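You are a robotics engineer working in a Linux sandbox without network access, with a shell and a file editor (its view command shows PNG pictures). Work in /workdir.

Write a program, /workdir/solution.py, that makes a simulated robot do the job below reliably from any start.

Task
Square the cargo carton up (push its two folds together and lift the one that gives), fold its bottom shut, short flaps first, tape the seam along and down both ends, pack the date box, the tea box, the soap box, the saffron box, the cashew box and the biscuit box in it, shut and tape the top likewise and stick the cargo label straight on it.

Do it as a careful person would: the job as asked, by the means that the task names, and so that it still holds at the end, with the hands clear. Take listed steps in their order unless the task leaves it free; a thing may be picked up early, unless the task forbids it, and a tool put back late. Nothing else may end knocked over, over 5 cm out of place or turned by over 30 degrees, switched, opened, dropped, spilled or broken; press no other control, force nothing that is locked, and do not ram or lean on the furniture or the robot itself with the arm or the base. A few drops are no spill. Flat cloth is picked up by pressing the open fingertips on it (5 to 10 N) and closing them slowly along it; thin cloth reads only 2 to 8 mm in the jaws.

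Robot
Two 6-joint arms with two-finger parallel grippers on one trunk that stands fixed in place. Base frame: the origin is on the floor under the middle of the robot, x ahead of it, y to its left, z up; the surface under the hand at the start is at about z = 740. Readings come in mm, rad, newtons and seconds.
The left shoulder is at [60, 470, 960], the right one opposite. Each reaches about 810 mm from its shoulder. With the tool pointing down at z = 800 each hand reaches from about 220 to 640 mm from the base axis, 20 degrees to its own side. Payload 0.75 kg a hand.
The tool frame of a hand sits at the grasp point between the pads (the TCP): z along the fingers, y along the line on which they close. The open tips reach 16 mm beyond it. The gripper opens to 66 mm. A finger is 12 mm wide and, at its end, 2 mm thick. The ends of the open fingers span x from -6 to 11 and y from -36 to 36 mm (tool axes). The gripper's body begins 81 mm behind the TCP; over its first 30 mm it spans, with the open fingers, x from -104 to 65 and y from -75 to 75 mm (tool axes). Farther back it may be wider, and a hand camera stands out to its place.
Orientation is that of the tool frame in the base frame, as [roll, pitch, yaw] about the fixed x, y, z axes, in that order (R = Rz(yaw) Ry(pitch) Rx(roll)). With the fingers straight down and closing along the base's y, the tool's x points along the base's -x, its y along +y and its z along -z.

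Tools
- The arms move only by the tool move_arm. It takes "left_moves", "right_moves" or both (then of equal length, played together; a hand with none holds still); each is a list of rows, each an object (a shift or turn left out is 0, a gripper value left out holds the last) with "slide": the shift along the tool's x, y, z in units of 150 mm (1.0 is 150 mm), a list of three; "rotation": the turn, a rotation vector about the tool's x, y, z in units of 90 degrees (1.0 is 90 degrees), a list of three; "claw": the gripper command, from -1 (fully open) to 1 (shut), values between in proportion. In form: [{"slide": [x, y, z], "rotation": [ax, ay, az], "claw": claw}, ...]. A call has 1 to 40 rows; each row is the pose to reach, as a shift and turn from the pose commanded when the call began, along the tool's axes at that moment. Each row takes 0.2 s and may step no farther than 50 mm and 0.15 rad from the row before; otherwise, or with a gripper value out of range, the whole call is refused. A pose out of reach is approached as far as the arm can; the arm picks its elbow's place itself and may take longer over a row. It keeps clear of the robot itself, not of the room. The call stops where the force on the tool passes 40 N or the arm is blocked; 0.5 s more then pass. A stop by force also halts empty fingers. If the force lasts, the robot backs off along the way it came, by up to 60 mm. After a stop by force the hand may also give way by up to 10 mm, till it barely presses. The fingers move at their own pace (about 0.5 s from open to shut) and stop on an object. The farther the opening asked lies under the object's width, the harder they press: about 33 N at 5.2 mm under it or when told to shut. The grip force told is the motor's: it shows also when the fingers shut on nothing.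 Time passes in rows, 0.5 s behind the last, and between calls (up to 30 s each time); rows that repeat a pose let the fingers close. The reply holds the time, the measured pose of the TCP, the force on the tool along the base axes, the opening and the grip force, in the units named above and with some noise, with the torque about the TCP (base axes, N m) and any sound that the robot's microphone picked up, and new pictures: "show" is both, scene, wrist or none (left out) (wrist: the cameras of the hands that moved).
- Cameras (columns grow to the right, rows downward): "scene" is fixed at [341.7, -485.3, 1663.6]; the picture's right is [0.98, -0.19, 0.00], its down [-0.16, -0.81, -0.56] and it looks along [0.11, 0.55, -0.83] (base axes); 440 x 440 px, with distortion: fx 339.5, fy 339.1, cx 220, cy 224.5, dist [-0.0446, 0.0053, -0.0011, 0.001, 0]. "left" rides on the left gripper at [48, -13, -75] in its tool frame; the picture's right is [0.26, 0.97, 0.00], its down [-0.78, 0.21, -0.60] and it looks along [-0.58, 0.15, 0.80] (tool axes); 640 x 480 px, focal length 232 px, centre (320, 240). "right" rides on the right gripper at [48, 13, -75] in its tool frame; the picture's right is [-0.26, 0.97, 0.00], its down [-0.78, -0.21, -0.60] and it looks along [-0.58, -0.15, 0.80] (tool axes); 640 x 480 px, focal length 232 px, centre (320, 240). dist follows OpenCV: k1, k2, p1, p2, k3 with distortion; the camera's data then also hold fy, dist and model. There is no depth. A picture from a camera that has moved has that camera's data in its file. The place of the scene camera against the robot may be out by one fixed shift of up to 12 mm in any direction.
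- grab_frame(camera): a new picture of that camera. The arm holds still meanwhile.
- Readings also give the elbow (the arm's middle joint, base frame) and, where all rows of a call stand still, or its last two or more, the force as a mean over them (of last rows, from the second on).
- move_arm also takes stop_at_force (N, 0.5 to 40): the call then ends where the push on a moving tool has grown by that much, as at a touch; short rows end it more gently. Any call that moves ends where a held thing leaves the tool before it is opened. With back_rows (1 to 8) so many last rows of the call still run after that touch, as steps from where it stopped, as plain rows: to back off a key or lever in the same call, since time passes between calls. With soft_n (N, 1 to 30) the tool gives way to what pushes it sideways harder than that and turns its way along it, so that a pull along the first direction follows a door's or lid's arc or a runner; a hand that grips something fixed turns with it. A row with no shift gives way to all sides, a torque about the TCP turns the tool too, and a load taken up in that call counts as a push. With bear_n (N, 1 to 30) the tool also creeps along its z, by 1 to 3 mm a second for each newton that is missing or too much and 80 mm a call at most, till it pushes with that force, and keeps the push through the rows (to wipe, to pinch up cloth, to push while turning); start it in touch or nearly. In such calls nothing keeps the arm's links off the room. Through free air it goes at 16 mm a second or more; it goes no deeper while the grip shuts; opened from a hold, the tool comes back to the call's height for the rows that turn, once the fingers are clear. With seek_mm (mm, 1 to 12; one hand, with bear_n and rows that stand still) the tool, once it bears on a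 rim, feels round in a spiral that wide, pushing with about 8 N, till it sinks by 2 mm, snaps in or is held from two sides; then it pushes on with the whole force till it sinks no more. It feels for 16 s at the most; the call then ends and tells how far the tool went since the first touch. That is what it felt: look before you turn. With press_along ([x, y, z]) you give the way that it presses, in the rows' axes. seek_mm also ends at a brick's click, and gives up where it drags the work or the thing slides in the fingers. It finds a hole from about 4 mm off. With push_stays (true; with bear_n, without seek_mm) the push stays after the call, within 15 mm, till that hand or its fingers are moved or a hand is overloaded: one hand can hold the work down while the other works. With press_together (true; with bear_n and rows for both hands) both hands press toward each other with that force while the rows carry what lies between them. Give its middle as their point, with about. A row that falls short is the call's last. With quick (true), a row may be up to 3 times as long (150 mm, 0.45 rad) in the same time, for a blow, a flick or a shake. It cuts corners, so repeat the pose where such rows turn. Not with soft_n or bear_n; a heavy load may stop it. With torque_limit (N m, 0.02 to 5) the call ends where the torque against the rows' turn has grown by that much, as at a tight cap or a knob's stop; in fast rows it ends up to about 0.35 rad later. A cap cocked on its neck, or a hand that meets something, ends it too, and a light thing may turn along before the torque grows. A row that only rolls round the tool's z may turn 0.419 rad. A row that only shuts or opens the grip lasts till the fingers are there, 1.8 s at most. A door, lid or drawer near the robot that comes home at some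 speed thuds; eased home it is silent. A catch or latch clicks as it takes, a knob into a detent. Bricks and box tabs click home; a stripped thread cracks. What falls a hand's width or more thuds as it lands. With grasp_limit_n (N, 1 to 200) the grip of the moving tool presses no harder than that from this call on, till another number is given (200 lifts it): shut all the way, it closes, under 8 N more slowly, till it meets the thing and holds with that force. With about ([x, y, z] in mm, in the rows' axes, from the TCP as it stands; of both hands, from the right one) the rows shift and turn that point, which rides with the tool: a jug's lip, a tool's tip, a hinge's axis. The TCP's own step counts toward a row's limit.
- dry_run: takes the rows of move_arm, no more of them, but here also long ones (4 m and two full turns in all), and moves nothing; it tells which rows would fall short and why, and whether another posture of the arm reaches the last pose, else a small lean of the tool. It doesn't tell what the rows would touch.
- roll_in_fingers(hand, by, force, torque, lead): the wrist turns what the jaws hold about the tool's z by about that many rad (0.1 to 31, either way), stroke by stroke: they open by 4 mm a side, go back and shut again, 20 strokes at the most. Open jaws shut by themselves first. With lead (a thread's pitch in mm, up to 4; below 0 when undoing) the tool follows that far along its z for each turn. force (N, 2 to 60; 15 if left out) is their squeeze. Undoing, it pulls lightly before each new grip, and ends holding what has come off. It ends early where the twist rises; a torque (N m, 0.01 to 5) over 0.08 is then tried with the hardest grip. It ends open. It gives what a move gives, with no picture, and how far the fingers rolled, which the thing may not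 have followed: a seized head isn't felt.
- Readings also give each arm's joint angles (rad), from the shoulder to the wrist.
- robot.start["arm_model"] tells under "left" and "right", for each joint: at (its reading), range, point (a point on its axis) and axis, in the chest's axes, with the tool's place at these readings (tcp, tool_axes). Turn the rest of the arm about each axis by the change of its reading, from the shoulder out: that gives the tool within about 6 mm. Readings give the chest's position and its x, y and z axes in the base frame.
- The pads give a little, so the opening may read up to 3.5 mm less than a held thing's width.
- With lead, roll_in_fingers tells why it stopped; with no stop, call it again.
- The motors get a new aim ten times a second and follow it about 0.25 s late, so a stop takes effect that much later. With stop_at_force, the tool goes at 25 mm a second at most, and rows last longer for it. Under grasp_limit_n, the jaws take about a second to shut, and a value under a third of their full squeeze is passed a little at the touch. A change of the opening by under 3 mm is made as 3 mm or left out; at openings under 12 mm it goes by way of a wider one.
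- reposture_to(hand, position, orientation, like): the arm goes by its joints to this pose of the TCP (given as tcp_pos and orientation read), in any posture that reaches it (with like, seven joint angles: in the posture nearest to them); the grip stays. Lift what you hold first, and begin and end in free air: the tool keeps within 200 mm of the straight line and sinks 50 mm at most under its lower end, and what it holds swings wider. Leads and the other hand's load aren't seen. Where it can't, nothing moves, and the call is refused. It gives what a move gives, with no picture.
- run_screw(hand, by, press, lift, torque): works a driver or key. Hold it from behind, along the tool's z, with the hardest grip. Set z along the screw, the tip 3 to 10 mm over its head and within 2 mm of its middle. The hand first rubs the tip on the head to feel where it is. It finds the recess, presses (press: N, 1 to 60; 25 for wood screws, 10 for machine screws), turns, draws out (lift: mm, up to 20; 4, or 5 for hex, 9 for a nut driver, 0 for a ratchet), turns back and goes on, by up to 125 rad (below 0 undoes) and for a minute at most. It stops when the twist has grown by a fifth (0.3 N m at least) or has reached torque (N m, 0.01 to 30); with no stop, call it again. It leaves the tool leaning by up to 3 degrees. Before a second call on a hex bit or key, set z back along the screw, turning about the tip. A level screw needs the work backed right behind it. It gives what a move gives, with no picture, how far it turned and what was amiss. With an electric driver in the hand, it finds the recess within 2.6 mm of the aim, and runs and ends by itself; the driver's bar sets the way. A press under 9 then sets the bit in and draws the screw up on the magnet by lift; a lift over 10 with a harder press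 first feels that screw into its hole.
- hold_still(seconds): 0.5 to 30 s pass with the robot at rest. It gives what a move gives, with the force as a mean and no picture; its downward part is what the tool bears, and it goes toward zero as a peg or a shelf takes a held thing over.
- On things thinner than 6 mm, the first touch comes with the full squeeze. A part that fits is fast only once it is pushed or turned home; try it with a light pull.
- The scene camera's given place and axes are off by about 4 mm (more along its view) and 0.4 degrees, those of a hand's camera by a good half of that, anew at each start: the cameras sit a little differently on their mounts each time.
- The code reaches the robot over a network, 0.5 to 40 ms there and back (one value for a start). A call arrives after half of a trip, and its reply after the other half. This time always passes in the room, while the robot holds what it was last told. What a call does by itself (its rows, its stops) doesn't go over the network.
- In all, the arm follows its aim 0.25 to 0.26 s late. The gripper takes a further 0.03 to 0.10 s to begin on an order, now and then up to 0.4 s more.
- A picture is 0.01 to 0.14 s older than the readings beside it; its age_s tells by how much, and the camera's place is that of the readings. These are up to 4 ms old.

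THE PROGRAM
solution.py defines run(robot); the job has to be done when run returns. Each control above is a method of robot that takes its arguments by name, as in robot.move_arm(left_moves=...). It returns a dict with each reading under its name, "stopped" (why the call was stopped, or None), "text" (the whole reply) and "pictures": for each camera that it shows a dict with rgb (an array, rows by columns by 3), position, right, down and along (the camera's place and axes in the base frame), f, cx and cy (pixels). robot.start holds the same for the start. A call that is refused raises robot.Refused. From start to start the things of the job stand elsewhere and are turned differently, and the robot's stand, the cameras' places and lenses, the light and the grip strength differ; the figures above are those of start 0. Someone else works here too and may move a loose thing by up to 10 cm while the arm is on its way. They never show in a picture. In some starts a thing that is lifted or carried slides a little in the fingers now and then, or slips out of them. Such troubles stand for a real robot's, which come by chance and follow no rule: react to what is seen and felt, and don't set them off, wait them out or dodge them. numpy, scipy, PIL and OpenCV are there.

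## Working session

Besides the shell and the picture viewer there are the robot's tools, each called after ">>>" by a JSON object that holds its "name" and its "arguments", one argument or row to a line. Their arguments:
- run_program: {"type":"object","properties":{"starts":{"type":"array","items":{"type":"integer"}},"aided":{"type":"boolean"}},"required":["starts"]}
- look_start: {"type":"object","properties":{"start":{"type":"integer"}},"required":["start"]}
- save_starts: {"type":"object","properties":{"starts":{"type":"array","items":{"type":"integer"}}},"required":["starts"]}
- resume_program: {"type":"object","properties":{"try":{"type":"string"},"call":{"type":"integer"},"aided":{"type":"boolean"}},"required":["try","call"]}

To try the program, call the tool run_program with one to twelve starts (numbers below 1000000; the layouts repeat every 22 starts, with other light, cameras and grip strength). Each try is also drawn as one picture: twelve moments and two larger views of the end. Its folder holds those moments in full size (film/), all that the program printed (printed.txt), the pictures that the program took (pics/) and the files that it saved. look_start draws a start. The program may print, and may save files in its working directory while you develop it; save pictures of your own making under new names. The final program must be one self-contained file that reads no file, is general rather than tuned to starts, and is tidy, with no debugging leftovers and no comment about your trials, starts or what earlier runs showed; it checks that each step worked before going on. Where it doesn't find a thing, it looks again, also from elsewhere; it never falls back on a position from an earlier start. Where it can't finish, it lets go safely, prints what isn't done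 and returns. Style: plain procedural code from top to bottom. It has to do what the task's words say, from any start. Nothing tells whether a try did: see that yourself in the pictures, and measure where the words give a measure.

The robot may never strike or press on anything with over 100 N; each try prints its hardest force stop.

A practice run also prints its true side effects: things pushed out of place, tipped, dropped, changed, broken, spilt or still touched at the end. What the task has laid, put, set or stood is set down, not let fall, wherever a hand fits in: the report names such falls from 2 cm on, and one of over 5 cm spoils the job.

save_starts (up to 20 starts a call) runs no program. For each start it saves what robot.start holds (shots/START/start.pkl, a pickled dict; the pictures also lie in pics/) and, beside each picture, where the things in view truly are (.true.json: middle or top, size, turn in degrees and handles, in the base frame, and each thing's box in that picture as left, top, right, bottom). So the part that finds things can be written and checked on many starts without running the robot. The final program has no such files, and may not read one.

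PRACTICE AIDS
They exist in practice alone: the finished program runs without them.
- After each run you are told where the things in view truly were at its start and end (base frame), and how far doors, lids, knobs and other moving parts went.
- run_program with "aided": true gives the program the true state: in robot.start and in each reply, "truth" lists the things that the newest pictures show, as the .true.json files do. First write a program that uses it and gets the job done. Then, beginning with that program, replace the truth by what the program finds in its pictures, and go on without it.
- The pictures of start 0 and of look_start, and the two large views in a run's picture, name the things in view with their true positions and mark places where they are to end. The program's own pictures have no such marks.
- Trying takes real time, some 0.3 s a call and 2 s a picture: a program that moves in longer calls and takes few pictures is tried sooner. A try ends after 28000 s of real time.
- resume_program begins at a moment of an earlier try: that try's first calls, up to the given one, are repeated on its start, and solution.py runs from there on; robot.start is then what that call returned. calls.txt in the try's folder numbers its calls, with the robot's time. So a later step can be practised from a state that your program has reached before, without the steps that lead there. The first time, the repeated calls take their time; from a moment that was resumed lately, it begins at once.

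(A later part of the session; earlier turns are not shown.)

```bash
cd /workdir/dev; cat kin.py mot.py; cat mk.sh o.sh o2.sh
```

```text
import math
import numpy as np
from scipy.spatial.transform import Rotation as Rot
HANDS = ('left', 'right')
SIDE = {'left': -1.0, 'right': 1.0}
SHOULDER = {'left': np.array([60., 470., 960.]), 'right': np.array([60., -470., 960.])}
UPPER = np.array([59.55, 0., 300.]); FORE = 300.0; HAND = 199.7
LIMITS = np.array([[-3.05, 3.05], [-1.81, 1.22], [0.2, 3.1], [-3.05, 3.05], [-1.83, 2.19], [-3.05, 3.05]])
def unit(v):
    v = np.asarray(v, float); return v / np.linalg.norm(v)
def rx(a):
    c, s = math.cos(a), math.sin(a); return np.array([[1, 0, 0], [0, c, -s], [0, s, c]])
def ry(a):
    c, s = math.cos(a), math.sin(a); return np.array([[c, 0, s], [0, 1, 0], [-s, 0, c]])
def rz(a):
    c, s = math.cos(a), math.sin(a); return np.array([[c, -s, 0], [s, c, 0], [0, 0, 1]])
def rotvec(v): return Rot.from_rotvec(v).as_matrix()
def logrot(R): return Rot.from_matrix(R).as_rotvec()
def rpy(o): return Rot.from_euler('xyz', o).as_matrix()
def wrap(a): return (a + math.pi) % (2 * math.pi) - math.pi
def frame(z, x):
    z = unit(z); x = np.asarray(x, float); x = unit(x - z * (x @ z)); return np.column_stack([x, np.cross(z, x), z])
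def chain(h, q):
    s = SIDE[h]; A = rz(s * q[0]); e = SHOULDER[h] + A @ ry(q[1]) @ UPPER
    B = A @ ry(q[1] + q[2]); w = e + B[:, 2] * FORE
    R = B @ rz(s * q[3]) @ ry(q[4]) @ rz(s * q[5])
    return e, w, w + R[:, 2] * HAND, R
def fk(h, q): return chain(h, q)[2:]
def ik_all(h, p, R):
    s = SIDE[h]; w = np.asarray(p, float) - R[:, 2] * HAND - SHOULDER[h]
    a = np.linalg.norm(UPPER); d = np.linalg.norm(w)
    c = (d * d - a * a - FORE ** 2) / (2 * a * FORE)
    if abs(c) > 1: return []
    bend = math.acos(c); off = math.atan2(UPPER[0], UPPER[2])
    lean = math.atan2(math.hypot(w[0], w[1]), w[2]) - math.atan2(FORE * math.sin(bend), a + FORE * c)
    q0, q1, q2 = s * math.atan2(w[1], w[0]), lean - off, bend + off
    M = (rz(s * q0) @ ry(q1 + q2)).T @ R; out = []
    for f in (1, -1):
        q = np.array([q0, q1, q2, s * math.atan2(f * M[1, 2], f * M[0, 2]), f * math.acos(max(-1, min(1, M[2, 2]))), s * math.atan2(f * M[2, 1], -f * M[2, 0])])
        if np.all(q >= LIMITS[:, 0]) and np.all(q <= LIMITS[:, 1]): out.append(q)
    return out
def ik(h, p, R, near=None):
    qs = ik_all(h, p, R)
    if not qs: return None
    if near is None: near = np.array([0, 0, 0, 0, 1, 0])
    return min(qs, key=lambda q: np.abs(q - near)[3:].sum())
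def jacobian(h, q):
    s = SIDE[h]; e, w, p, R = chain(h, q); A = rz(s * q[0]); B = A @ ry(q[1] + q[2])
    axes = [s * A[:, 2], A[:, 1], A[:, 1], s * B[:, 2], (B @ rz(s * q[3]))[:, 1], s * R[:, 2]]
    return np.column_stack([np.r_[np.cross(a, p - o) / 1000, a] for a, o in zip(axes, (SHOULDER[h], SHOULDER[h], e, w, w, w))])
import pickle, time, sys
from PIL import Image
np.set_printoptions(precision=1, suppress=True, linewidth=200)
S = {}
LOG = []; GUN = {}
STIFF = np.array([90., 250., 220., 70., 70., 30.])
def joints(h, r=None):
    return np.delete(np.array((r or S['last'])[h + '_joint angles'], float), 2)
def read_pose(h):
    r = S['last']; return np.array(r[h + '_tcp_pos'], float), rpy(r[h + '_orientation'])
def pose(h): return true_pose(h, joints(h), *read_pose(h))
def force(h): return np.array(S['last'][h + '_wrist_force'], float)
def gap(h): return S['last'][h + '_finger_gap']
def resync(h):
    S['cmd'][h] = read_pose(h); S['aim'][h] = pose(h) + (np.zeros(3),); S['q'][h] = joints(h) + CAL[h][:6]; S['v'][h] = np.zeros(6)
    S['way'][h] = np.zeros(6); S['ask'][h] = joints(h); S['lost'][h] = True
def init(robot, resume=None):
    S.update(robot=robot, last=robot.start, n=0, cmd={}, aim={}, q={}, v={}, way={}, ask={}, lost={})
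    if resume:
        import glob
        L = pickle.load(open(glob.glob('/workdir/runs/%s*/log.pkl' % resume[0])[0], 'rb')); e = [e for e in L if e['n'] == resume[1]][-1]
        for k in ('cmd', 'aim', 'q', 'n', 'v'): S[k] = e[k]
        for h in HANDS: S['way'][h] = np.zeros(6); S['ask'][h] = S['q'][h] - CAL[h][:6]; S['lost'][h] = True
        for k in ('way', 'ask', 'lost'): S[k] = e.get(k, S[k])
        CAL.update(e['cal']); GUN.update(e.get('gun', {})); LOAD.update(e.get('load', {}))
        S['last'] = [x for x in L if x['n'] <= resume[1] and 'clock' in x][-1]
        return
    C = pickle.load(open('/workdir/dev/cal.pkl', 'rb')).get(tuple(robot.start['left_tcp_pos']))
    if C: CAL.update(C)
    for h in HANDS: resync(h)
    S['n'] = -1; note(robot.start, 'start')
def note(r, tag=''):
    S['n'] += 1
    e = {k: v for k, v in r.items() if k != 'pictures'}
    e['cams'] = {c: dict(p) for c, p in r.get('pictures', {}).items()}
    for k in ('cmd', 'aim', 'q', 'v', 'way', 'ask', 'lost'): e[k] = dict(S[k])
    e['n'] = S['n']; e['tag'] = tag; e['cal'] = dict(CAL); e['gun'] = dict(GUN); e['load'] = dict(LOAD)
    if 'clock' not in e:
        for h in HANDS: e[h + '_joint angles'] = S['last'][h + '_joint angles']
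    LOG.append(e)
def save():
    pickle.dump(LOG, open('log.pkl', 'wb'))
def grab(cam, tag=''):
    r = S['robot'].grab_frame(camera=cam); note(r, tag); S['last']['truth'] = r.get('truth', []); return r
STD = ('mean force', 'stops so far', 'stopped in row', 'tcp_pos', 'orientation', 'wrist_force', 'moment', 'finger_gap', 'finger_force', 'joint angles', 'elbow', 'joints allow', 'chest', 'clock')
def claw_for(mm): return float(np.clip(1 - mm / 33.0, -1, 1))
LOAD = {}
def own_weight(h, q):
    e, w, p, R = chain(h, q); J = jacobian(h, q); t = np.zeros(6)
    for P, m, n in ((e, 0.92, 2), (w, 0.84, 3), (w + 100 * R[:, 2] - 7 * R[:, 0], 0.9, 6)):
        f = np.array([0, 0, -9.81 * m]); t[:n] += (J.T @ np.r_[f, np.cross((P - p) / 1000, f)])[:n]
    return t
SAG = np.radians([0, 0.117, 0.127, 0.57, 0.32, 0.3]); RUB = np.radians([0.28, 0.12, 0.13, 0.11, 0.145, 0.28]); RUB_LOAD = np.radians([0.03, 0.062, 0.068, 0.14, 0.05, 0])
def command(h, q, aim):
    w = np.r_[aim[2] if len(aim) > 2 else np.zeros(3), 0, 0, 0]
    if h in LOAD:
        f = np.array([0, 0, LOAD[h][1]]); w = w + np.r_[f, np.cross(aim[1] @ LOAD[h][0] / 1000, f)]
    t, g = jacobian(h, q).T @ w, own_weight(h, q); ask = q - CAL[h][:6] + t / STIFF - SAG * g
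    S['way'][h] = np.clip(S['way'][h] + (ask - S['ask'][h]) / 0.003, -1, 1); S['ask'][h] = ask
    return ask + S['way'][h] * (RUB + RUB_LOAD * np.abs(g - 0.7 * t))
def anchor(h, gain):
    """the miss of a move through free air is put down to the commanded pose"""
    (p, R), (p1, R1), (pc, Rc) = read_pose(h), fk(h, S['q'][h] - CAL[h][:6]), S['cmd'][h]
    S['cmd'][h] = pc + gain * (p - p1), rotvec(gain * logrot(R @ R1.T)) @ Rc; S['lost'][h] = False
    S['ask'][h] = S['ask'][h] + gain * (joints(h) + CAL[h][:6] - S['q'][h])
def play(paths, gaps=None, tag='', go_on=4, free=0, **kw):
    n = max(len(v) for v in paths.values()); gaps = gaps or {}; rows = []; last = dict(S['cmd']); told = {}
    for i in range(n):
        row = {}
        for h, path in paths.items():
            aim = path[min(i, len(path) - 1)]
            q = aim[3] if len(aim) > 3 else ik(h, *aim[:2], S['q'][h]); aim = aim[:3]
            if q is None: raise RuntimeError('UNREACHABLE %s %s %d %s' % (h, tag, i, aim[0]))
            if np.abs(q - S['q'][h]).max() > 0.5: print('JUMP', h, tag, i, np.degrees(q), np.degrees(S['q'][h]))
            S['q'][h] = q; S['aim'][h] = aim; row[h] = fk(h, command(h, q, aim))
        m = max(len(seg(last[h], row[h], 49, 0.147)) for h in paths)
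        for k in range(1, m + 1):
            rows.append((i, {h: (last[h][0] + (row[h][0] - last[h][0]) * k / m, last[h][1] @ rotvec(logrot(last[h][1].T @ row[h][1]) * k / m)) for h in paths}))
        last = row
    for a in range(0, len(rows), 40):
        args = {h + '_moves': [] for h in paths}; final = a + 40 >= len(rows)
        for i, row in rows[a:a + 40]:
            for h, (p, R) in row.items():
                p0, R0 = S['cmd'][h]; g = gaps.get(h)
                args[h + '_moves'].append({'slide': list(R0.T @ (p - p0) / 150), 'rotation': list(logrot(R0.T @ R) / (math.pi / 2))})
                if g is not None: args[h + '_moves'][-1]['claw'] = claw_for(g[min(i, len(g) - 1)] if isinstance(g, list) else g)
        S['cmd'].update(row); k = dict(kw)
        if not final: k.pop('show', None)
        r = S['last'] = S['robot'].move_arm(**args, **k)
        extra = [l for l in r['text'].split('\n') if l and not any(s in l for s in STD)]
        if r['stopped'] or any('out of reach' in l for l in extra) or 'bear_n' in kw or 'soft_n' in kw:
            for h in paths: resync(h)
        elif free and final:
            for h in paths: anchor(h, 1 if S['lost'][h] else free)
        S['fresh'] = free
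        note(r, tag)
        if extra or r['stopped']: print(S['n'], tag, '!!', r['stopped'], extra)
        if r['stopped'] and 'left the tool' in r['stopped'] and go_on:
            i = rows[a + int(r['stopped'].split('row ')[1].split()[0]) - 1][0]
            return play({h: v[min(i, len(v) - 1):] for h, v in paths.items()}, {h: g[min(i, len(g) - 1):] if isinstance(g, list) else g for h, g in gaps.items()}, tag, go_on - 1, free, **kw)
        if r['stopped']: break
    return r
def seg(a, b, step=30, turn=0.1):
    (p0, R0), (p, R) = a[:2], b[:2]; p = np.array(p, float); rv = logrot(R0.T @ R)
    f0, f = (np.array(x[2], float) if len(x) > 2 else np.zeros(3) for x in (a, b))
    n = max(1, int(math.ceil(max(np.linalg.norm(p - p0) / step, np.linalg.norm(rv) / turn, np.linalg.norm(f - f0) / 2))))
    return [(p0 + (p - p0) * i / n, R0 @ rotvec(rv * i / n), f0 + (f - f0) * i / n) for i in range(1, n + 1)]
def both(pts, gaps=None, step=20, turn=0.1, **kw):
    """pts: list of {hand: pose}; the hands pass each of them together"""
    cur = {h: S['aim'][h] for h in pts[0]}; paths = {h: [] for h in cur}
    for w in pts:
        w = {**cur, **w}; n = max(len(seg(cur[h], w[h], step, turn)) for h in cur)
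        for h in cur:
            (p0, R0), (p, R) = cur[h][:2], w[h][:2]; f0, f = (np.array(x[2], float) if len(x) > 2 else np.zeros(3) for x in (cur[h], w[h])); rv = logrot(R0.T @ R)
            paths[h] += [(p0 + (p - p0) * i / n, R0 @ rotvec(rv * i / n), f0 + (f - f0) * i / n) for i in range(1, n + 1)]
        cur = w
    return play(paths, gaps, **kw)
def at(P, R, t, F=(0, 0, 0)): return np.asarray(P, float) - R @ np.asarray(t, float), R, np.asarray(F, float)
def poly(h, pts, step=30, turn=0.1):
    out = []; a = S['aim'][h]
    for b in pts: out += seg(a, b, step, turn); a = out[-1]
    return out
def jline(h, q0, q1, step=32, turn=0.11):
    n = 1
    while True:
        qs = [q0 + (q1 - q0) * i / n for i in range(n + 1)]; path = [fk(h, q) for q in qs]
        if all(np.linalg.norm(b[0] - a[0]) <= step and np.linalg.norm(logrot(a[1].T @ b[1])) <= turn for a, b in zip(path, path[1:])) and np.abs(q1 - q0).max() / n < 0.2:
            return [(p, R, np.zeros(3), q) for (p, R), q in zip(path, qs)][1:]
        n += 1
def jpath(h, p, R, step=32, turn=0.11, near=None):
    q0 = S['q'][h]; q1 = ik(h, p, R, q0 if near is None else near); way = [q0, q1]
    if q1 is None: raise RuntimeError('no ik %s %s' % (h, p))
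    b0, b1 = q0[4] - CAL[h][4], q1[4] - CAL[h][4]
    if b0 * b1 < 0:
        a, b = (q0 + (q1 - q0) * np.clip((b0 - np.sign(b0) * e) / (b0 - b1), 0, 1) for e in (0.17, -0.17))
        a[[3, 5]] = b[[3, 5]] = q0[[3, 5]] + (q1 - q0)[[3, 5]] * max(abs(b0) - 0.17, 1e-6) / (max(abs(b0) - 0.17, 1e-6) + max(abs(b1) - 0.17, 1e-6))
        m = (a + b) / 2; m[4] = CAL[h][4]; e = np.sign(b0) * 0.06 * np.eye(6)[4]
        way = [q0, a, m + e, m - e, b, q1]
    return [x for a, b in zip(way, way[1:]) for x in jline(h, a, b, step, turn)]
def goto(h, p, R, F=None, g=None, near=None, **kw): return play({h: jpath(h, np.array(p, float), R, near=near)}, {h: g}, **kw)
def line(h, p, R=None, F=(0, 0, 0), g=None, step=20, turn=0.1, **kw):
    return play({h: poly(h, [(p, S['aim'][h][1] if R is None else R, F)], step, turn)}, {h: g}, **kw)
def grip(h, g, rows=3, **kw): return play({h: [S['aim'][h]] * rows}, {h: g}, **kw)
def tilted(az, tilt, roll=0.):
    """tool pointing down, leaned by tilt towards azimuth az (deg); roll about its axis"""
    return rz(math.radians(az)) @ ry(math.pi - math.radians(tilt)) @ rz(math.radians(roll))
def aim_cam(h, eye, target, roll, d=(-0.12, 0, 1)):
    m = np.array([48., 13 * SIDE[h], -75.]); eye = np.array(eye, float); z = unit(np.asarray(target, float) - eye)
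    R = frame(z, [0, 0, -1] if abs(z[2]) < 0.9 else [-1, 0, 0]) @ rz(math.radians(roll)) @ frame(unit(d), [1, 0, 0]).T
    return eye - R @ m, R
def truth(name, r=None):
    for t in (r or S['last']).get('truth', []):
        if t['name'] == name: return t
def status(tag='', hands=HANDS):
    r = S['last']; o = '%d %s' % (S['n'], tag)
    for h in hands: o += ' |%s %s d%s F%s g%.0f' % (h[0], pose(h)[0].round().astype(int), (pose(h)[0] - S['aim'][h][0]).round().astype(int), force(h).round().astype(int), gap(h))
    a = ' '.join(''.join(w[0] for w in t['name'].split()[2:]) + '%.0f' % t['now'] for t in sorted(r.get('truth', []), key=lambda t: t['name'].split()[::-1]) if 'now' in t)
    c = truth('cargo carton')
    print(o, '|', a, c and (np.array(c['centre']).astype(int), c['yaw'], c['tilt']))
def quiet():
    sys.stdout = open('out.txt', 'w')
def finish():
    import traceback
    if sys.exc_info()[0]: traceback.print_exc(file=sys.stdout)
    sys.stdout.flush(); save()

def trim(*hands, n=3, tol=2.0, **kw):
    for k in range(n):
        if 'show' not in kw and all(np.linalg.norm(pose(h)[0] - S['aim'][h][0]) < tol and np.linalg.norm(logrot(pose(h)[1].T @ S['aim'][h][1])) < 0.005 * tol for h in hands): break
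        if not S.pop('fresh', 0):
            for h in hands: anchor(h, 0.7)
        play({h: [S['aim'][h]] for h in hands}, **kw)
def swing(h, p, R, near=None, tag=''):
    q = ik(h, p, R, S['q'][h] if near is None else near)
    if q is None: raise RuntimeError('no ik %s %s' % (h, p))
    pc, Rc = fk(h, command(h, q, (p, R)))
    r = S['last'] = S['robot'].reposture_to(hand=h, position=list(pc), orientation=list(Rot.from_matrix(Rc).as_euler('xyz')), like=list(np.insert(q - CAL[h][:6], 2, 0)))
    S['cmd'][h] = (pc, Rc); S['aim'][h] = (np.array(p, float), R, np.zeros(3)); S['q'][h] = q; S['v'][h] = np.zeros(6); note(r, tag)
    extra = [l for l in r['text'].split('\n') if l and not any(s in l for s in STD)]
    if extra or r['stopped']: print(S['n'], tag, '!!', r['stopped'], extra)
    return r
def look(h, eye, target, tag='look', floor=775):
    c = []
    for d in ((-0.2, 0, 1),):
      for roll in range(-180, 180, 15):
        p, R = aim_cam(h, eye, target, roll, d=d); q = ik(h, p, R, S['q'][h])
        if q is None or abs(q[4]) < 0.25 or np.abs(q[3:]).max() > 2.9: continue
        if min((p + R @ np.array(t))[2] for t in ([0, 36, 16], [0, -36, 16], [-115, 0, -85], [0, 77, -81], [0, -77, -81], [65, 0, -68])) < floor: continue
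        c.append((np.abs(q - S['q'][h]).sum() + 3 * (q[4] * S['q'][h][4] < 0), p, R, q))
    for s, p, R, q in sorted(c, key=lambda x: x[0])[:6]:
        try:
            if q[4] * S['q'][h][4] > 0: goto(h, p, R)
            else: swing(h, p, R)
            return grab(h, tag)
        except S['robot'].Refused as e: print('refused', e)
    print('no look', eye)
#!/bin/bash
cd /workdir; cat dev/kin.py dev/vis.py dev/mot.py dev/world.py dev/gun.py dev/steps.py "$@" > solution.py
#!/bin/bash
d=$(ls -d /workdir/runs/* | sort | tail -1); cat $d/out.txt | cut -c1-${1:-330}
#!/bin/bash
/workdir/dev/o.sh 500 | sed -E "s/array//; s/np.float64//g; s/\((-?[0-9]+\.[0-9])[0-9]*\)/\1/g; s/[a-z]bf[0-9]+ ?//g; s/handle [^]]*\]//; s/\.0,/,/g; s/  +/ /g" | cut -c1-${1:-200}
```

```bash
cd /workdir/dev; cat vis.py world.py gun.py
```

```text
import cv2
from scipy.optimize import least_squares
TABLE = 740.0
CAL = {'left': np.zeros(12), 'right': np.zeros(12), 'scene': np.zeros(6)}
CAST = dict.fromkeys(CAL, (0.0, 0.0))
def view_of(pic, name, reply):
    v = {'name': name, 'rgb': pic['rgb'], 'p': np.array(pic['position'], float), 'R': np.column_stack([pic['right'], pic['down'], pic['along']]),
         'f': np.array([pic['f'], pic.get('fy', pic['f'])]), 'c': np.array([pic['cx'], pic['cy']]) - 0.5, 'dist': np.array(pic.get('dist', np.zeros(5)), float)}
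    if name != 'scene': v['q'] = np.delete(np.array(reply[name + '_joint angles'], float), 2)
    a = cv2.GaussianBlur(pic['rgb'].astype(np.float32), (0, 0), 0.7) + 6
    v['rg'], v['gb'], v['lum'] = np.log(a[..., 0] / a[..., 1]), np.log(a[..., 1] / a[..., 2]), a.max(2) - 6
    v['a'] = a
    rg, gb = v['rg'][::4, ::4], v['gb'][::4, ::4]
    m = (rg < -0.08) & (rg > -0.4) & (gb > -0.05) & (gb < 0.3) & (v['lum'][::4, ::4] > 60)
    if m.sum() > 400: CAST[name] = np.median(rg[m]) + 0.2, np.median(gb[m]) - 0.13
    v['rg'] -= CAST[name][0]; v['gb'] -= CAST[name][1]
    return v
def true_pose(h, q, p, R, cal=None):
    cal = CAL[h] if cal is None else cal
    p0, R0 = fk(h, q); p1, R1 = fk(h, q + cal[:6]); D = R1 @ R0.T
    return p1 + D @ (p - p0), D @ R
def camera(v, cal=None):
    cal = (cal or CAL)[v['name']]
    p, R = (v['p'], v['R']) if v['name'] == 'scene' else true_pose(v['name'], v['q'], v['p'], v['R'], cal)
    return p + R @ cal[-6:-3], R @ rotvec(cal[-3:])
def project(v, P, cam=None):
    p, R = cam or camera(v); c = (np.asarray(P, float) - p) @ R
    z = np.maximum(c[..., 2], 1e-3); x, y = c[..., 0] / z, c[..., 1] / z
    k1, k2, p1, p2, k3 = v['dist']
    if k1 or k2:
        r = np.minimum(x * x + y * y, 2.0); g = 1 + r * (k1 + r * (k2 + r * k3))
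        x, y = x * g + 2 * p1 * x * y + p2 * (r + 2 * x * x), y * g + p1 * (r + 2 * y * y) + 2 * p2 * x * y
    return np.where(c[..., 2:] > 15, np.stack([x, y], -1) * v['f'] + v['c'], -1e4)
def sample(img, uv, fill=0.0):
    uv = np.asarray(uv, np.float32); s = uv.shape[:-1]; uv = uv.reshape(-1, 2); n = len(uv)
    uv = np.vstack([uv, np.zeros((-n % 256 or 256, 2), np.float32)]).reshape(-1, 256, 2)
    out = cv2.remap(img.astype(np.float32, copy=False), uv[..., 0], uv[..., 1], cv2.INTER_LINEAR, borderMode=cv2.BORDER_CONSTANT, borderValue=[fill] * 4)
    return out.reshape((-1,) + img.shape[2:])[:n].reshape(s + img.shape[2:])
def ramp(x, a, b): return np.clip((x - a) / (b - a), 0, 1)
def brown(v):
    if 'brown' not in v:
        v['brown'] = ramp(v['rg'], 0.04, 0.11) * ramp(v['rg'], 0.5, 0.4) * ramp(v['gb'], 0.16, 0.23) * ramp(v['lum'], 15, 30)
    return v['brown']
def green(v):
    if 'green' not in v:
        v['green'] = ramp(v['rg'], -0.06, -0.12) * ramp(v['rg'], -0.45, -0.35) * ramp(v['gb'], -0.02, 0.04) * ramp(v['gb'], 0.32, 0.25) * ramp(v['lum'], 20, 35)
    return v['green']
# a block is (centre, axes, half sizes)
def outline(blocks, eye, gap=8.0):
    """Points (block, place in block, edge way, outward way) on the outline of the blocks as seen from eye."""
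    out = []
    for b, (c, R, s) in enumerate(blocks):
        e = (eye - c) @ R
        for k in range(3):
            i, j = (k + 1) % 3, (k + 2) % 3
            if s[k] < 4: continue
            for si in (-1, 1):
                for sj in (-1, 1):
                    if (si * e[i] > s[i]) == (sj * e[j] > s[j]): continue
                    n = max(2, int(2 * s[k] / gap)); L = np.zeros((n, 10)); L[:, 0] = b
                    L[:, 1 + k] = (np.arange(n) + 0.5) / n * 2 - 1; L[:, 1 + i] = si; L[:, 1 + j] = sj
                    L[:, 4 + k] = 1; L[:, 7 + i] = si; L[:, 7 + j] = sj; out.append(L)
    return np.vstack(out)
def on_blocks(blocks, L, shift=0):
    b = L[:, 0].astype(int); c, R, s = (np.array(x)[b] for x in zip(*blocks))
    return c + np.einsum('nij,nj->ni', R, L[:, 1:4] * s + shift)
def hits(blocks, eye, P):
    """How far along eye->P (1 at P) the first block lies."""
    t = np.full(len(P), np.inf)
    for c, R, s in blocks:
        e = (eye - c) @ R; d = (P - eye) @ R; d = np.where(np.abs(d) < 1e-9, 1e-9, d)
        a, b = (-s - e) / d, (s - e) / d; lo, hi = np.minimum(a, b).max(1), np.maximum(a, b).min(1)
        t = np.where((lo < hi) & (lo > 0), np.minimum(t, lo), t)
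    return t
def find_edges(v, cam, blocks, inside, outside, reach, gap=8.0):
    L = outline(blocks, cam[0], gap); P = on_blocks(blocks, L)
    L = L[np.isinf(hits(blocks, cam[0], on_blocks(blocks, L, L[:, 7:10] * 2.5)))]
    if not len(L): return L, np.zeros((0, 2)), np.zeros((0, 2))
    u = project(v, on_blocks(blocks, L), cam); t = project(v, on_blocks(blocks, L, L[:, 4:7]), cam) - u
    n = t[:, ::-1] * [1, -1] / (np.linalg.norm(t, axis=1, keepdims=True) + 1e-9)
    n *= np.sign(((project(v, on_blocks(blocks, L, L[:, 7:10]), cam) - u) * n).sum(1))[:, None]
    d = np.arange(-reach - 5, reach + 5.1, 1.0); uv = u[:, None] + d[None, :, None] * n[:, None]
    a, b = sample(inside, uv), sample(outside, uv); m = len(d) - 10
    score = np.minimum(sum(a[:, k:k + m] for k in (1, 2, 3)), sum(b[:, k:k + m] for k in (7, 8, 9))) / 3
    k = np.argmax(score - 0.15 * np.abs(d[5:-5]) / reach, 1); ok = score[np.arange(len(k)), k] > 0.7
    L, n, u = L[ok], n[ok], (u + n * d[5 + k][:, None])[ok]
    if len(L):
        d = np.arange(-4.5, 4.6, 0.5); c = sample(v['a'], u[:, None] + d[None, :, None] * n[:, None])
        way = c[:, -3:].mean(1) - c[:, :3].mean(1)
        g = np.maximum(np.einsum('nkc,nc->nk', np.diff(c, axis=1), way), 0) ** 3
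        u = u + n * ((g * (d[1:] - 0.25)).sum(1) / (g.sum(1) + 1e-9))[:, None]
    return L, n, u
def fit_outline(views, model, x0, sigma, masks, reaches, cameras=None, gap=8.0):
    """Fit the blocks model(x) to the outlines in the views; returns x and the misses in pixels per view."""
    x0 = np.array(x0, float); sigma = np.array(sigma, float); z = np.zeros(len(x0))
    cameras = cameras or (lambda x, fixed=[camera(v) for v in views]: fixed)
    for reach in reaches:
        x = x0 + z * sigma
        found = [find_edges(v, c, model(x), *masks(v), reach, gap) for v, c in zip(views, cameras(x))]
        def misses(z):
            x = x0 + z * sigma; blocks = model(x)
            return [((project(v, on_blocks(blocks, L), c) - u) * n).sum(1) if len(L) else np.zeros(0) for v, c, (L, n, u) in zip(views, cameras(x), found)]
        def cost(z):
            r = np.concatenate(misses(z)) / (0.15 * reach + 0.3)
            return np.r_[np.sign(r) * np.sqrt(np.log1p(r * r)) * 0.5, z]
        z = least_squares(cost, z, max_nfev=12).x
    return x0 + z * sigma, misses(z)
def flat_blocks(x):
    R = rz(x[2]); o = np.array([x[0], x[1], TABLE]); out = []
    for y, z, w, d, a in ((0, 2, 120, 137, 0), (-205, 5.5, 85, 133, -0.035), (35, 8.5, 85, 133, -0.035), (-170, 11.7, 120, 137, 0)):
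        out.append((o + R @ [0, y, z], R @ rx(a), np.array([d, w - 1.5, 1.75])))
    return out
def guess_flat(views):
    gx, gy = np.meshgrid(np.arange(0, 900, 5.), np.arange(-500, 500, 5.), indexing='ij'); P = np.stack([gx, gy, gx * 0 + TABLE + 10], -1)
    vote = sum(sample(brown(v) - green(v), project(v, P)) for v in views).astype(np.float32); best = (-1e9,)
    k = np.stack(np.meshgrid(np.arange(-55, 56) * 5., np.arange(-55, 56) * 5., indexing='ij'), -1)
    for a in np.radians(np.arange(-50, 51, 2)):
        l = np.abs(k @ rz(a)[:2, :2]); K = 2.0 * ((l[..., 0] < 135) & (l[..., 1] < 205)) - ((l[..., 0] < 155) & (l[..., 1] < 225))
        s = cv2.filter2D(vote, -1, K.astype(np.float32), borderType=cv2.BORDER_CONSTANT); i = np.unravel_index(np.argmax(s), s.shape)
        if s[i] > best[0]: best = (s[i], np.r_[P[i][:2] + rz(a)[:2, 1] * 85, a])
    return best[1]
CAL_SIGMA = np.r_[np.radians([2, 1.5, 1.5, 4, 4, 4]), 1.5, 1.5, 1.5, np.radians([.2, .2, .2])]
def calibrate(views, x, loose=30):
    def cal(x): return {'left': x[3:15], 'right': x[15:27], 'scene': x[27:33]}
    sigma = np.r_[loose, loose, 0.1, CAL_SIGMA, CAL_SIGMA, 7, 7, 7, np.radians([.3, .3, .3])]
    x, miss = fit_outline(views, flat_blocks, np.r_[x, np.zeros(30)], sigma, lambda v: (brown(v), green(v)), (40, 25, 10, 4, 3), lambda x: [camera(v, cal(x)) for v in views], 12.0)
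    CAL.update(cal(x))
    return x[:3], miss
UP = np.array([0., 0., 1.])
ROOM = {'table': [(np.array([600., 0, TABLE - 50]), np.eye(3), np.array([500., 1000, 50]))], 'plinth': [(np.array([-15., 0, 733]), np.eye(3), np.array([200., 700, 100]))]}
def side_of(skew, k):
    """Wall k (0, 2: ends; 1, 3: long) in the carton's frame: middle of the card, outward way, half length, half height."""
    s = 1 if k < 2 else -1
    if k % 2: n, m = np.array([0., s, 0]), s * 85 * np.array([math.sin(skew), math.cos(skew), 0])
    else: n, m = s * np.array([math.cos(skew), -math.sin(skew), 0]), np.array([s * 120., 0, 0])
    return m + 1.75 * n, n, (85, 120)[k % 2], (46.8, 50.8)[k % 2]
def carton_blocks(c, R, skew=0., up=(0, 0, 0, 0), down=(0, 0, 0, 0)):
    out = []
    for k in range(4):
        m, n, w, hz = side_of(skew, k); t = np.cross(UP, n)
        out.append((c + R @ m, R @ np.column_stack([n, t, UP]), np.array([1.75, w + 1.5, hz])))
        for s, a in ((1, up[k]), (-1, down[k])):
            d = s * math.cos(a) * UP - math.sin(a) * n
            out.append((c + R @ (m + s * hz * UP + 43 * d), R @ np.column_stack([np.cross(t, d), t, d]), np.array([1.75, w - 2, 43])))
    return out
def balls(h, q, opening):
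    e, w, p, R = chain(h, q); g = opening / 2
    tool = [(0, y, -95, 23) for y in (-58, -29, 0, 29, 58)] + [(52, 13 * SIDE[h], -84, 21), (-68, 0, -102, 26), (-95, 0, -108, 28), (0, 0, -130, 34), (0, 0, -165, 34), (0, 0, -200, 36)]
    tool += [(x, s * (g + y), z, r) for s in (-1, 1) for x, y, z, r in ((2, 1, 11, 6), (2, 3, -4, 9), (1, 5, -22, 13), (8, 9, -44, 14), (-7, 9, -44, 14), (13, 12, -66, 16), (-13, 12, -66, 16))]
    tool = np.array(tool, float)
    return np.vstack([p + tool[:, :3] @ R.T, e + np.outer(np.linspace(0, 0.88, 8), w - e)]), np.r_[tool[:, 3], np.full(8, 38.)]
def distances(P, blocks):
    c, R, s = (np.array(x) for x in zip(*blocks))
    d = np.abs(np.einsum('nbi,bij->nbj', P[:, None] - c, R)) - s
    return np.linalg.norm(np.maximum(d, 0), axis=2) + np.minimum(d.max(2), 0)
def clearance(h, q, opening=None, without=()):
    P, r = balls(h, q, gap(h) if opening is None else opening); o = HANDS[h == 'left']
    if h in HELD:
        p, R = fk(h, q); P, r = np.vstack([P, p + HELD[h][:, :3] @ R.T]), np.r_[r, HELD[h][:, 3]]
    Q, s = balls(o, S['q'][o], gap(o))
    if o in HELD:
        p, R = fk(o, S['q'][o]); Q, s = np.vstack([Q, p + HELD[o][:, :3] @ R.T]), np.r_[s, HELD[o][:, 3]]
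    a = (distances(P, [b for k, v in ROOM.items() if k not in without for b in v]).min(1) - r).min()
    return min(a, (np.linalg.norm(P[:, None] - Q, axis=2) - r[:, None] - s).min() - 10)
HELD = {}
WEIGHT = np.array([1.5, 1.5, 1.2, 0.5, 0.7, 0.3])
def cross_wrist(h, q0, q1):
    b0, b1 = q0[4] - CAL[h][4], q1[4] - CAL[h][4]
    if b0 * b1 > 0: return [q1]
    a, b = (q0 + (q1 - q0) * np.clip((b0 - np.sign(b0) * e) / (b0 - b1), 0, 1) for e in (0.17, -0.17))
    u, v = max(abs(b0) - 0.17, 1e-6), max(abs(b1) - 0.17, 1e-6)
    a[[3, 5]] = b[[3, 5]] = (q0 + (q1 - q0) * u / (u + v))[[3, 5]]
    m = (a + b) / 2; m[4] = CAL[h][4]; e = np.sign(b0) * 0.06 * np.eye(6)[4]
    return [a, m + e, m - e, b, q1]
def route(h, q1, opening=None, margin=30):
    q0 = S['q'][h]; rng = np.random.default_rng(0); ends = clearance(h, q0, opening), clearance(h, q1, opening); best = None
    for k in range(400):
        spread = min(0.15 + k / 150, 1.0)
        via = [] if k == 0 else [np.clip(q0 + (q1 - q0) * f + rng.normal(size=6) * spread * [0.4, 0.3, 0.4, 0.6, 0.5, 0.5] - [0, 0.4 * spread, 0, 0, 0, 0], LIMITS[:, 0] + 0.15, LIMITS[:, 1] - 0.15) for f in ((0.5,), (0.15, 0.85), (0.1,), (0.9,))[k % 4]]
        if any(abs(q[4] - CAL[h][4]) < 0.25 or q[2] < 0.5 or q[2] > 2.6 for q in via): continue
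        way = [q0]
        for q in via + [q1]: way += cross_wrist(h, way[-1], q)
        path = [x for a, b in zip(way, way[1:]) for x in jline(h, a, b)]; worst = 0
        for x in path:
            near = [np.abs((x[3] - q) * WEIGHT).sum() * 50 for q in (q0, q1)]
            worst = min(worst, clearance(h, x[3], opening) - min(margin, ends[0] - 3 + near[0], ends[1] - 3 + near[1]))
            if best and worst * 10 - len(path) < best[0]: break
        else: best = (worst * 10 - len(path), path, worst)
        if best[2] == 0 and (k == 0 or k > 30): break
    if best[2] < 0: print('route', h, 'short by %.0f' % -best[2], np.round(ends))
    return best[1]
def travel(h, p, R, F=None, g=None, near=None, **kw):
    q = ik(h, p, R, S['q'][h] if near is None else near)
    if q is None: raise RuntimeError('no ik %s %s' % (h, p))
    S['v'][h] = np.zeros(6)
    return play({h: route(h, q, None if g is None else max(g, gap(h)))}, {h: g}, free=0.6, **kw)
def truth_carton(up='bottom'):
    """standing carton from the truth: centre, axes, skew, upper flap angles"""
    T = {}
    for e in LOG + [S['last']]: T.update({t['name']: t for t in e.get('truth', [])})
    c = T['cargo carton']; yaw = math.radians(c['yaw']); th = math.radians([T[n]['now'] for n in T if n.endswith(('left wall', 'right wall'))][0])
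    return T
BOX = {}
def from_truth(R0, end='bottom'):
    T = {}
    for e in LOG[-6:] + [S['last']]: T.update({t['name'][13:]: t for t in e.get('truth', []) if t['name'].startswith('cargo carton')})
    a = math.radians(T['']['yaw']); th = [T[n]['now'] if 'back' not in n else 180 - T[n]['now'] for n in T if n.endswith('wall')][0]
    a += math.pi * round(wrap(math.atan2(R0[1, 0], R0[0, 0]) - a) / math.pi); B = rz(a); sk = math.radians(90 - th) * (1 if end == 'bottom' else -1)
    o = np.array(T['']['centre']); k = 1 if (o - BOX['c']) @ B[:, 1] > 0 else 3
    BOX.update(c=o - B @ side_of(sk, k)[0], R=B, sk=sk); ROOM['carton'] = carton_blocks(BOX['c'], B, sk, np.radians(BOX.get('up', [0, 0, 0, 0])))
    print('carton', BOX['c'], '%.1f %.1f' % (math.degrees(a), math.degrees(sk)))
def on_flap(k, phi, r, along=0., off=0.):
    m, n, w, hz = side_of(BOX['sk'], k); a = math.radians(phi); d = math.cos(a) * UP - math.sin(a) * n; o = math.sin(a) * UP + math.cos(a) * n
    return BOX['c'] + BOX['R'] @ (m + hz * UP + r * d + (1.75 + off) * o + along * np.array([k % 2, 1 - k % 2, 0])), BOX['R'] @ o
def follow(h, q, poses):
    out = []
    for x in poses:
        q1 = ik(h, x[0], x[1], q)
        if q1 is None or np.abs(q1 - q).max() > 0.9: return None
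        out.append(q1); q = q1
    return np.array(out)
def branch(h, poses):
    """the posture at the first pose from which the arm can follow all of them"""
    runs = [r for r in (follow(h, q, poses) for q in ik_all(h, *poses[0][:2])) if r is not None]
    return min(runs, key=lambda r: np.abs((r[0] - S['q'][h]) * WEIGHT).sum() + 20 * max(0, np.abs(r[:, 3:]).max() - 2.8) + (r[0][4] * S['q'][h][4] < 0))[0]
def gs(tag=''):
    g=truth('red tape gun'); r=S['last']
    ex=[t for t in r.get('truth',[]) if 'tape' in t['name'] and 'gun' not in t['name']]
    ro=pose('right')[0]+pose('right')[1]@GUN['p'] if GUN else 0
    print(S['n'],tag,'roller',np.round(ro),'d',(pose('right')[0]-S['aim']['right'][0]).round(1),'F',force('right'),'gap',gap('right'),g and (g['centre'],g['yaw'],g['tilt'],g['handles']),ex)
def gun_pose(P,az,phi,F=(0,0,0)):
    t=rz(math.radians(az))[:,0]; z=np.array([0,0,1.]); f=math.radians(phi)
    h=math.cos(f)*t+math.sin(f)*z; u=-math.sin(f)*t+math.cos(f)*z
    G=np.column_stack([-h,u,np.cross(-h,u)]); R=G@GUN['R'].T
    return at(P,R,GUN['p'],F)
def gun_balls(): HELD['right']=np.array([np.r_[GUN['p']+GUN['R']@(np.array(x[:3])-[230.4,-35,0]),x[3]] for x in ((230,-35,0,28),(200,-10,0,35),(125,26,0,60),(40,0,0,20),(-50,0,0,20))])
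def lane(s,phi,F,off=0,y=0):
    """s: along the tape; 0 = far top edge, negative down the far wall; corners take 19 mm"""
    c,B=BOX['c'],BOX['R']; az=math.degrees(math.atan2(B[1,0],B[0,0])); L=247; q=19
    if s<0: P,a=[-123.5,y,52.5+s],-90
    elif s<q: P,a=[-123.5,y,52.5],-90+90*s/q
    elif s<q+L: P,a=[-123.5+s-q,y,52.5],0
    elif s<2*q+L: P,a=[123.5,y,52.5],90*(s-q-L)/q
    else: P,a=[123.5,y,52.5-(s-2*q-L)],90
    n=B@[math.sin(math.radians(a)),0,math.cos(math.radians(a))]
    return gun_pose(c+B@P+(12+off)*n,az,phi,-F*n)
def names(): return sorted(set(t['name'] for t in S['last'].get('truth',[]) if not t['name'].endswith(('flap','wall','box'))))
def gp(x,z,phi,fx=0,fz=0,y=0):
    c,B=BOX['c'],BOX['R']; return gun_pose(c+B@[x,y,52.5+z],math.degrees(math.atan2(B[1,0],B[0,0])),phi,B@[fx,0,fz])
def gst(tag=''):
    p,R=pose('right'); c,B=BOX['c'],BOX['R']; ro=B.T@(p+R@GUN['p']-c)-[0,0,52.5]; G=B.T@R@GUN['R']; g=truth('red tape gun'); k=truth('cargo carton'); t=''
    if g:
        gx=unit(np.array(g['centre'])-g['handles'][0]); t='handle %s'%(B.T@(np.array(g['handles'][0])-(p+R@(GUN['p']-GUN['R']@[230.4,-35,0])))).round()
    print(S['n'],tag,'roller',ro.round(),'phi %.0f lean %.0f'%(math.degrees(math.atan2(-G[2,0],-G[0,0])),math.degrees(-G[1,0])),'F',(B.T@force('right')).round(),'gap',gap('right'),t,k and (k['centre'],k['yaw'],k['tilt']),' '.join(''.join(w[0] for w in t['name'].split()[2:]) + '%.0f' % t['now'] for t in S['last'].get('truth', []) if 'flap' in t['name']))
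def gm(*pts,step=6,tag='g',cam=True):
    play({'right':poly('right',[gp(*p) for p in pts],step)},show='scene',tag=tag); gst(str(pts[-1]))
    if cam: grab('left',tag)
def peek(h,eye,target,tag='g'):
    best=None
    for roll in range(-180,180,15):
        p,R=aim_cam(h,eye,target,roll); q=ik(h,p,R,S['q'][h])
        if q is None or abs(q[4])<0.3 or np.abs(q[3:]).max()>2.9: continue
        cl=clearance(h,q)
        if cl<12: continue
        s=np.abs((q-S['q'][h])*WEIGHT).sum()
        if best is None or s<best[0]: best=(s,p,R)
    if best is None: print('no peek',eye); return
    travel(h,*best[1:]); return grab(h,tag)
```

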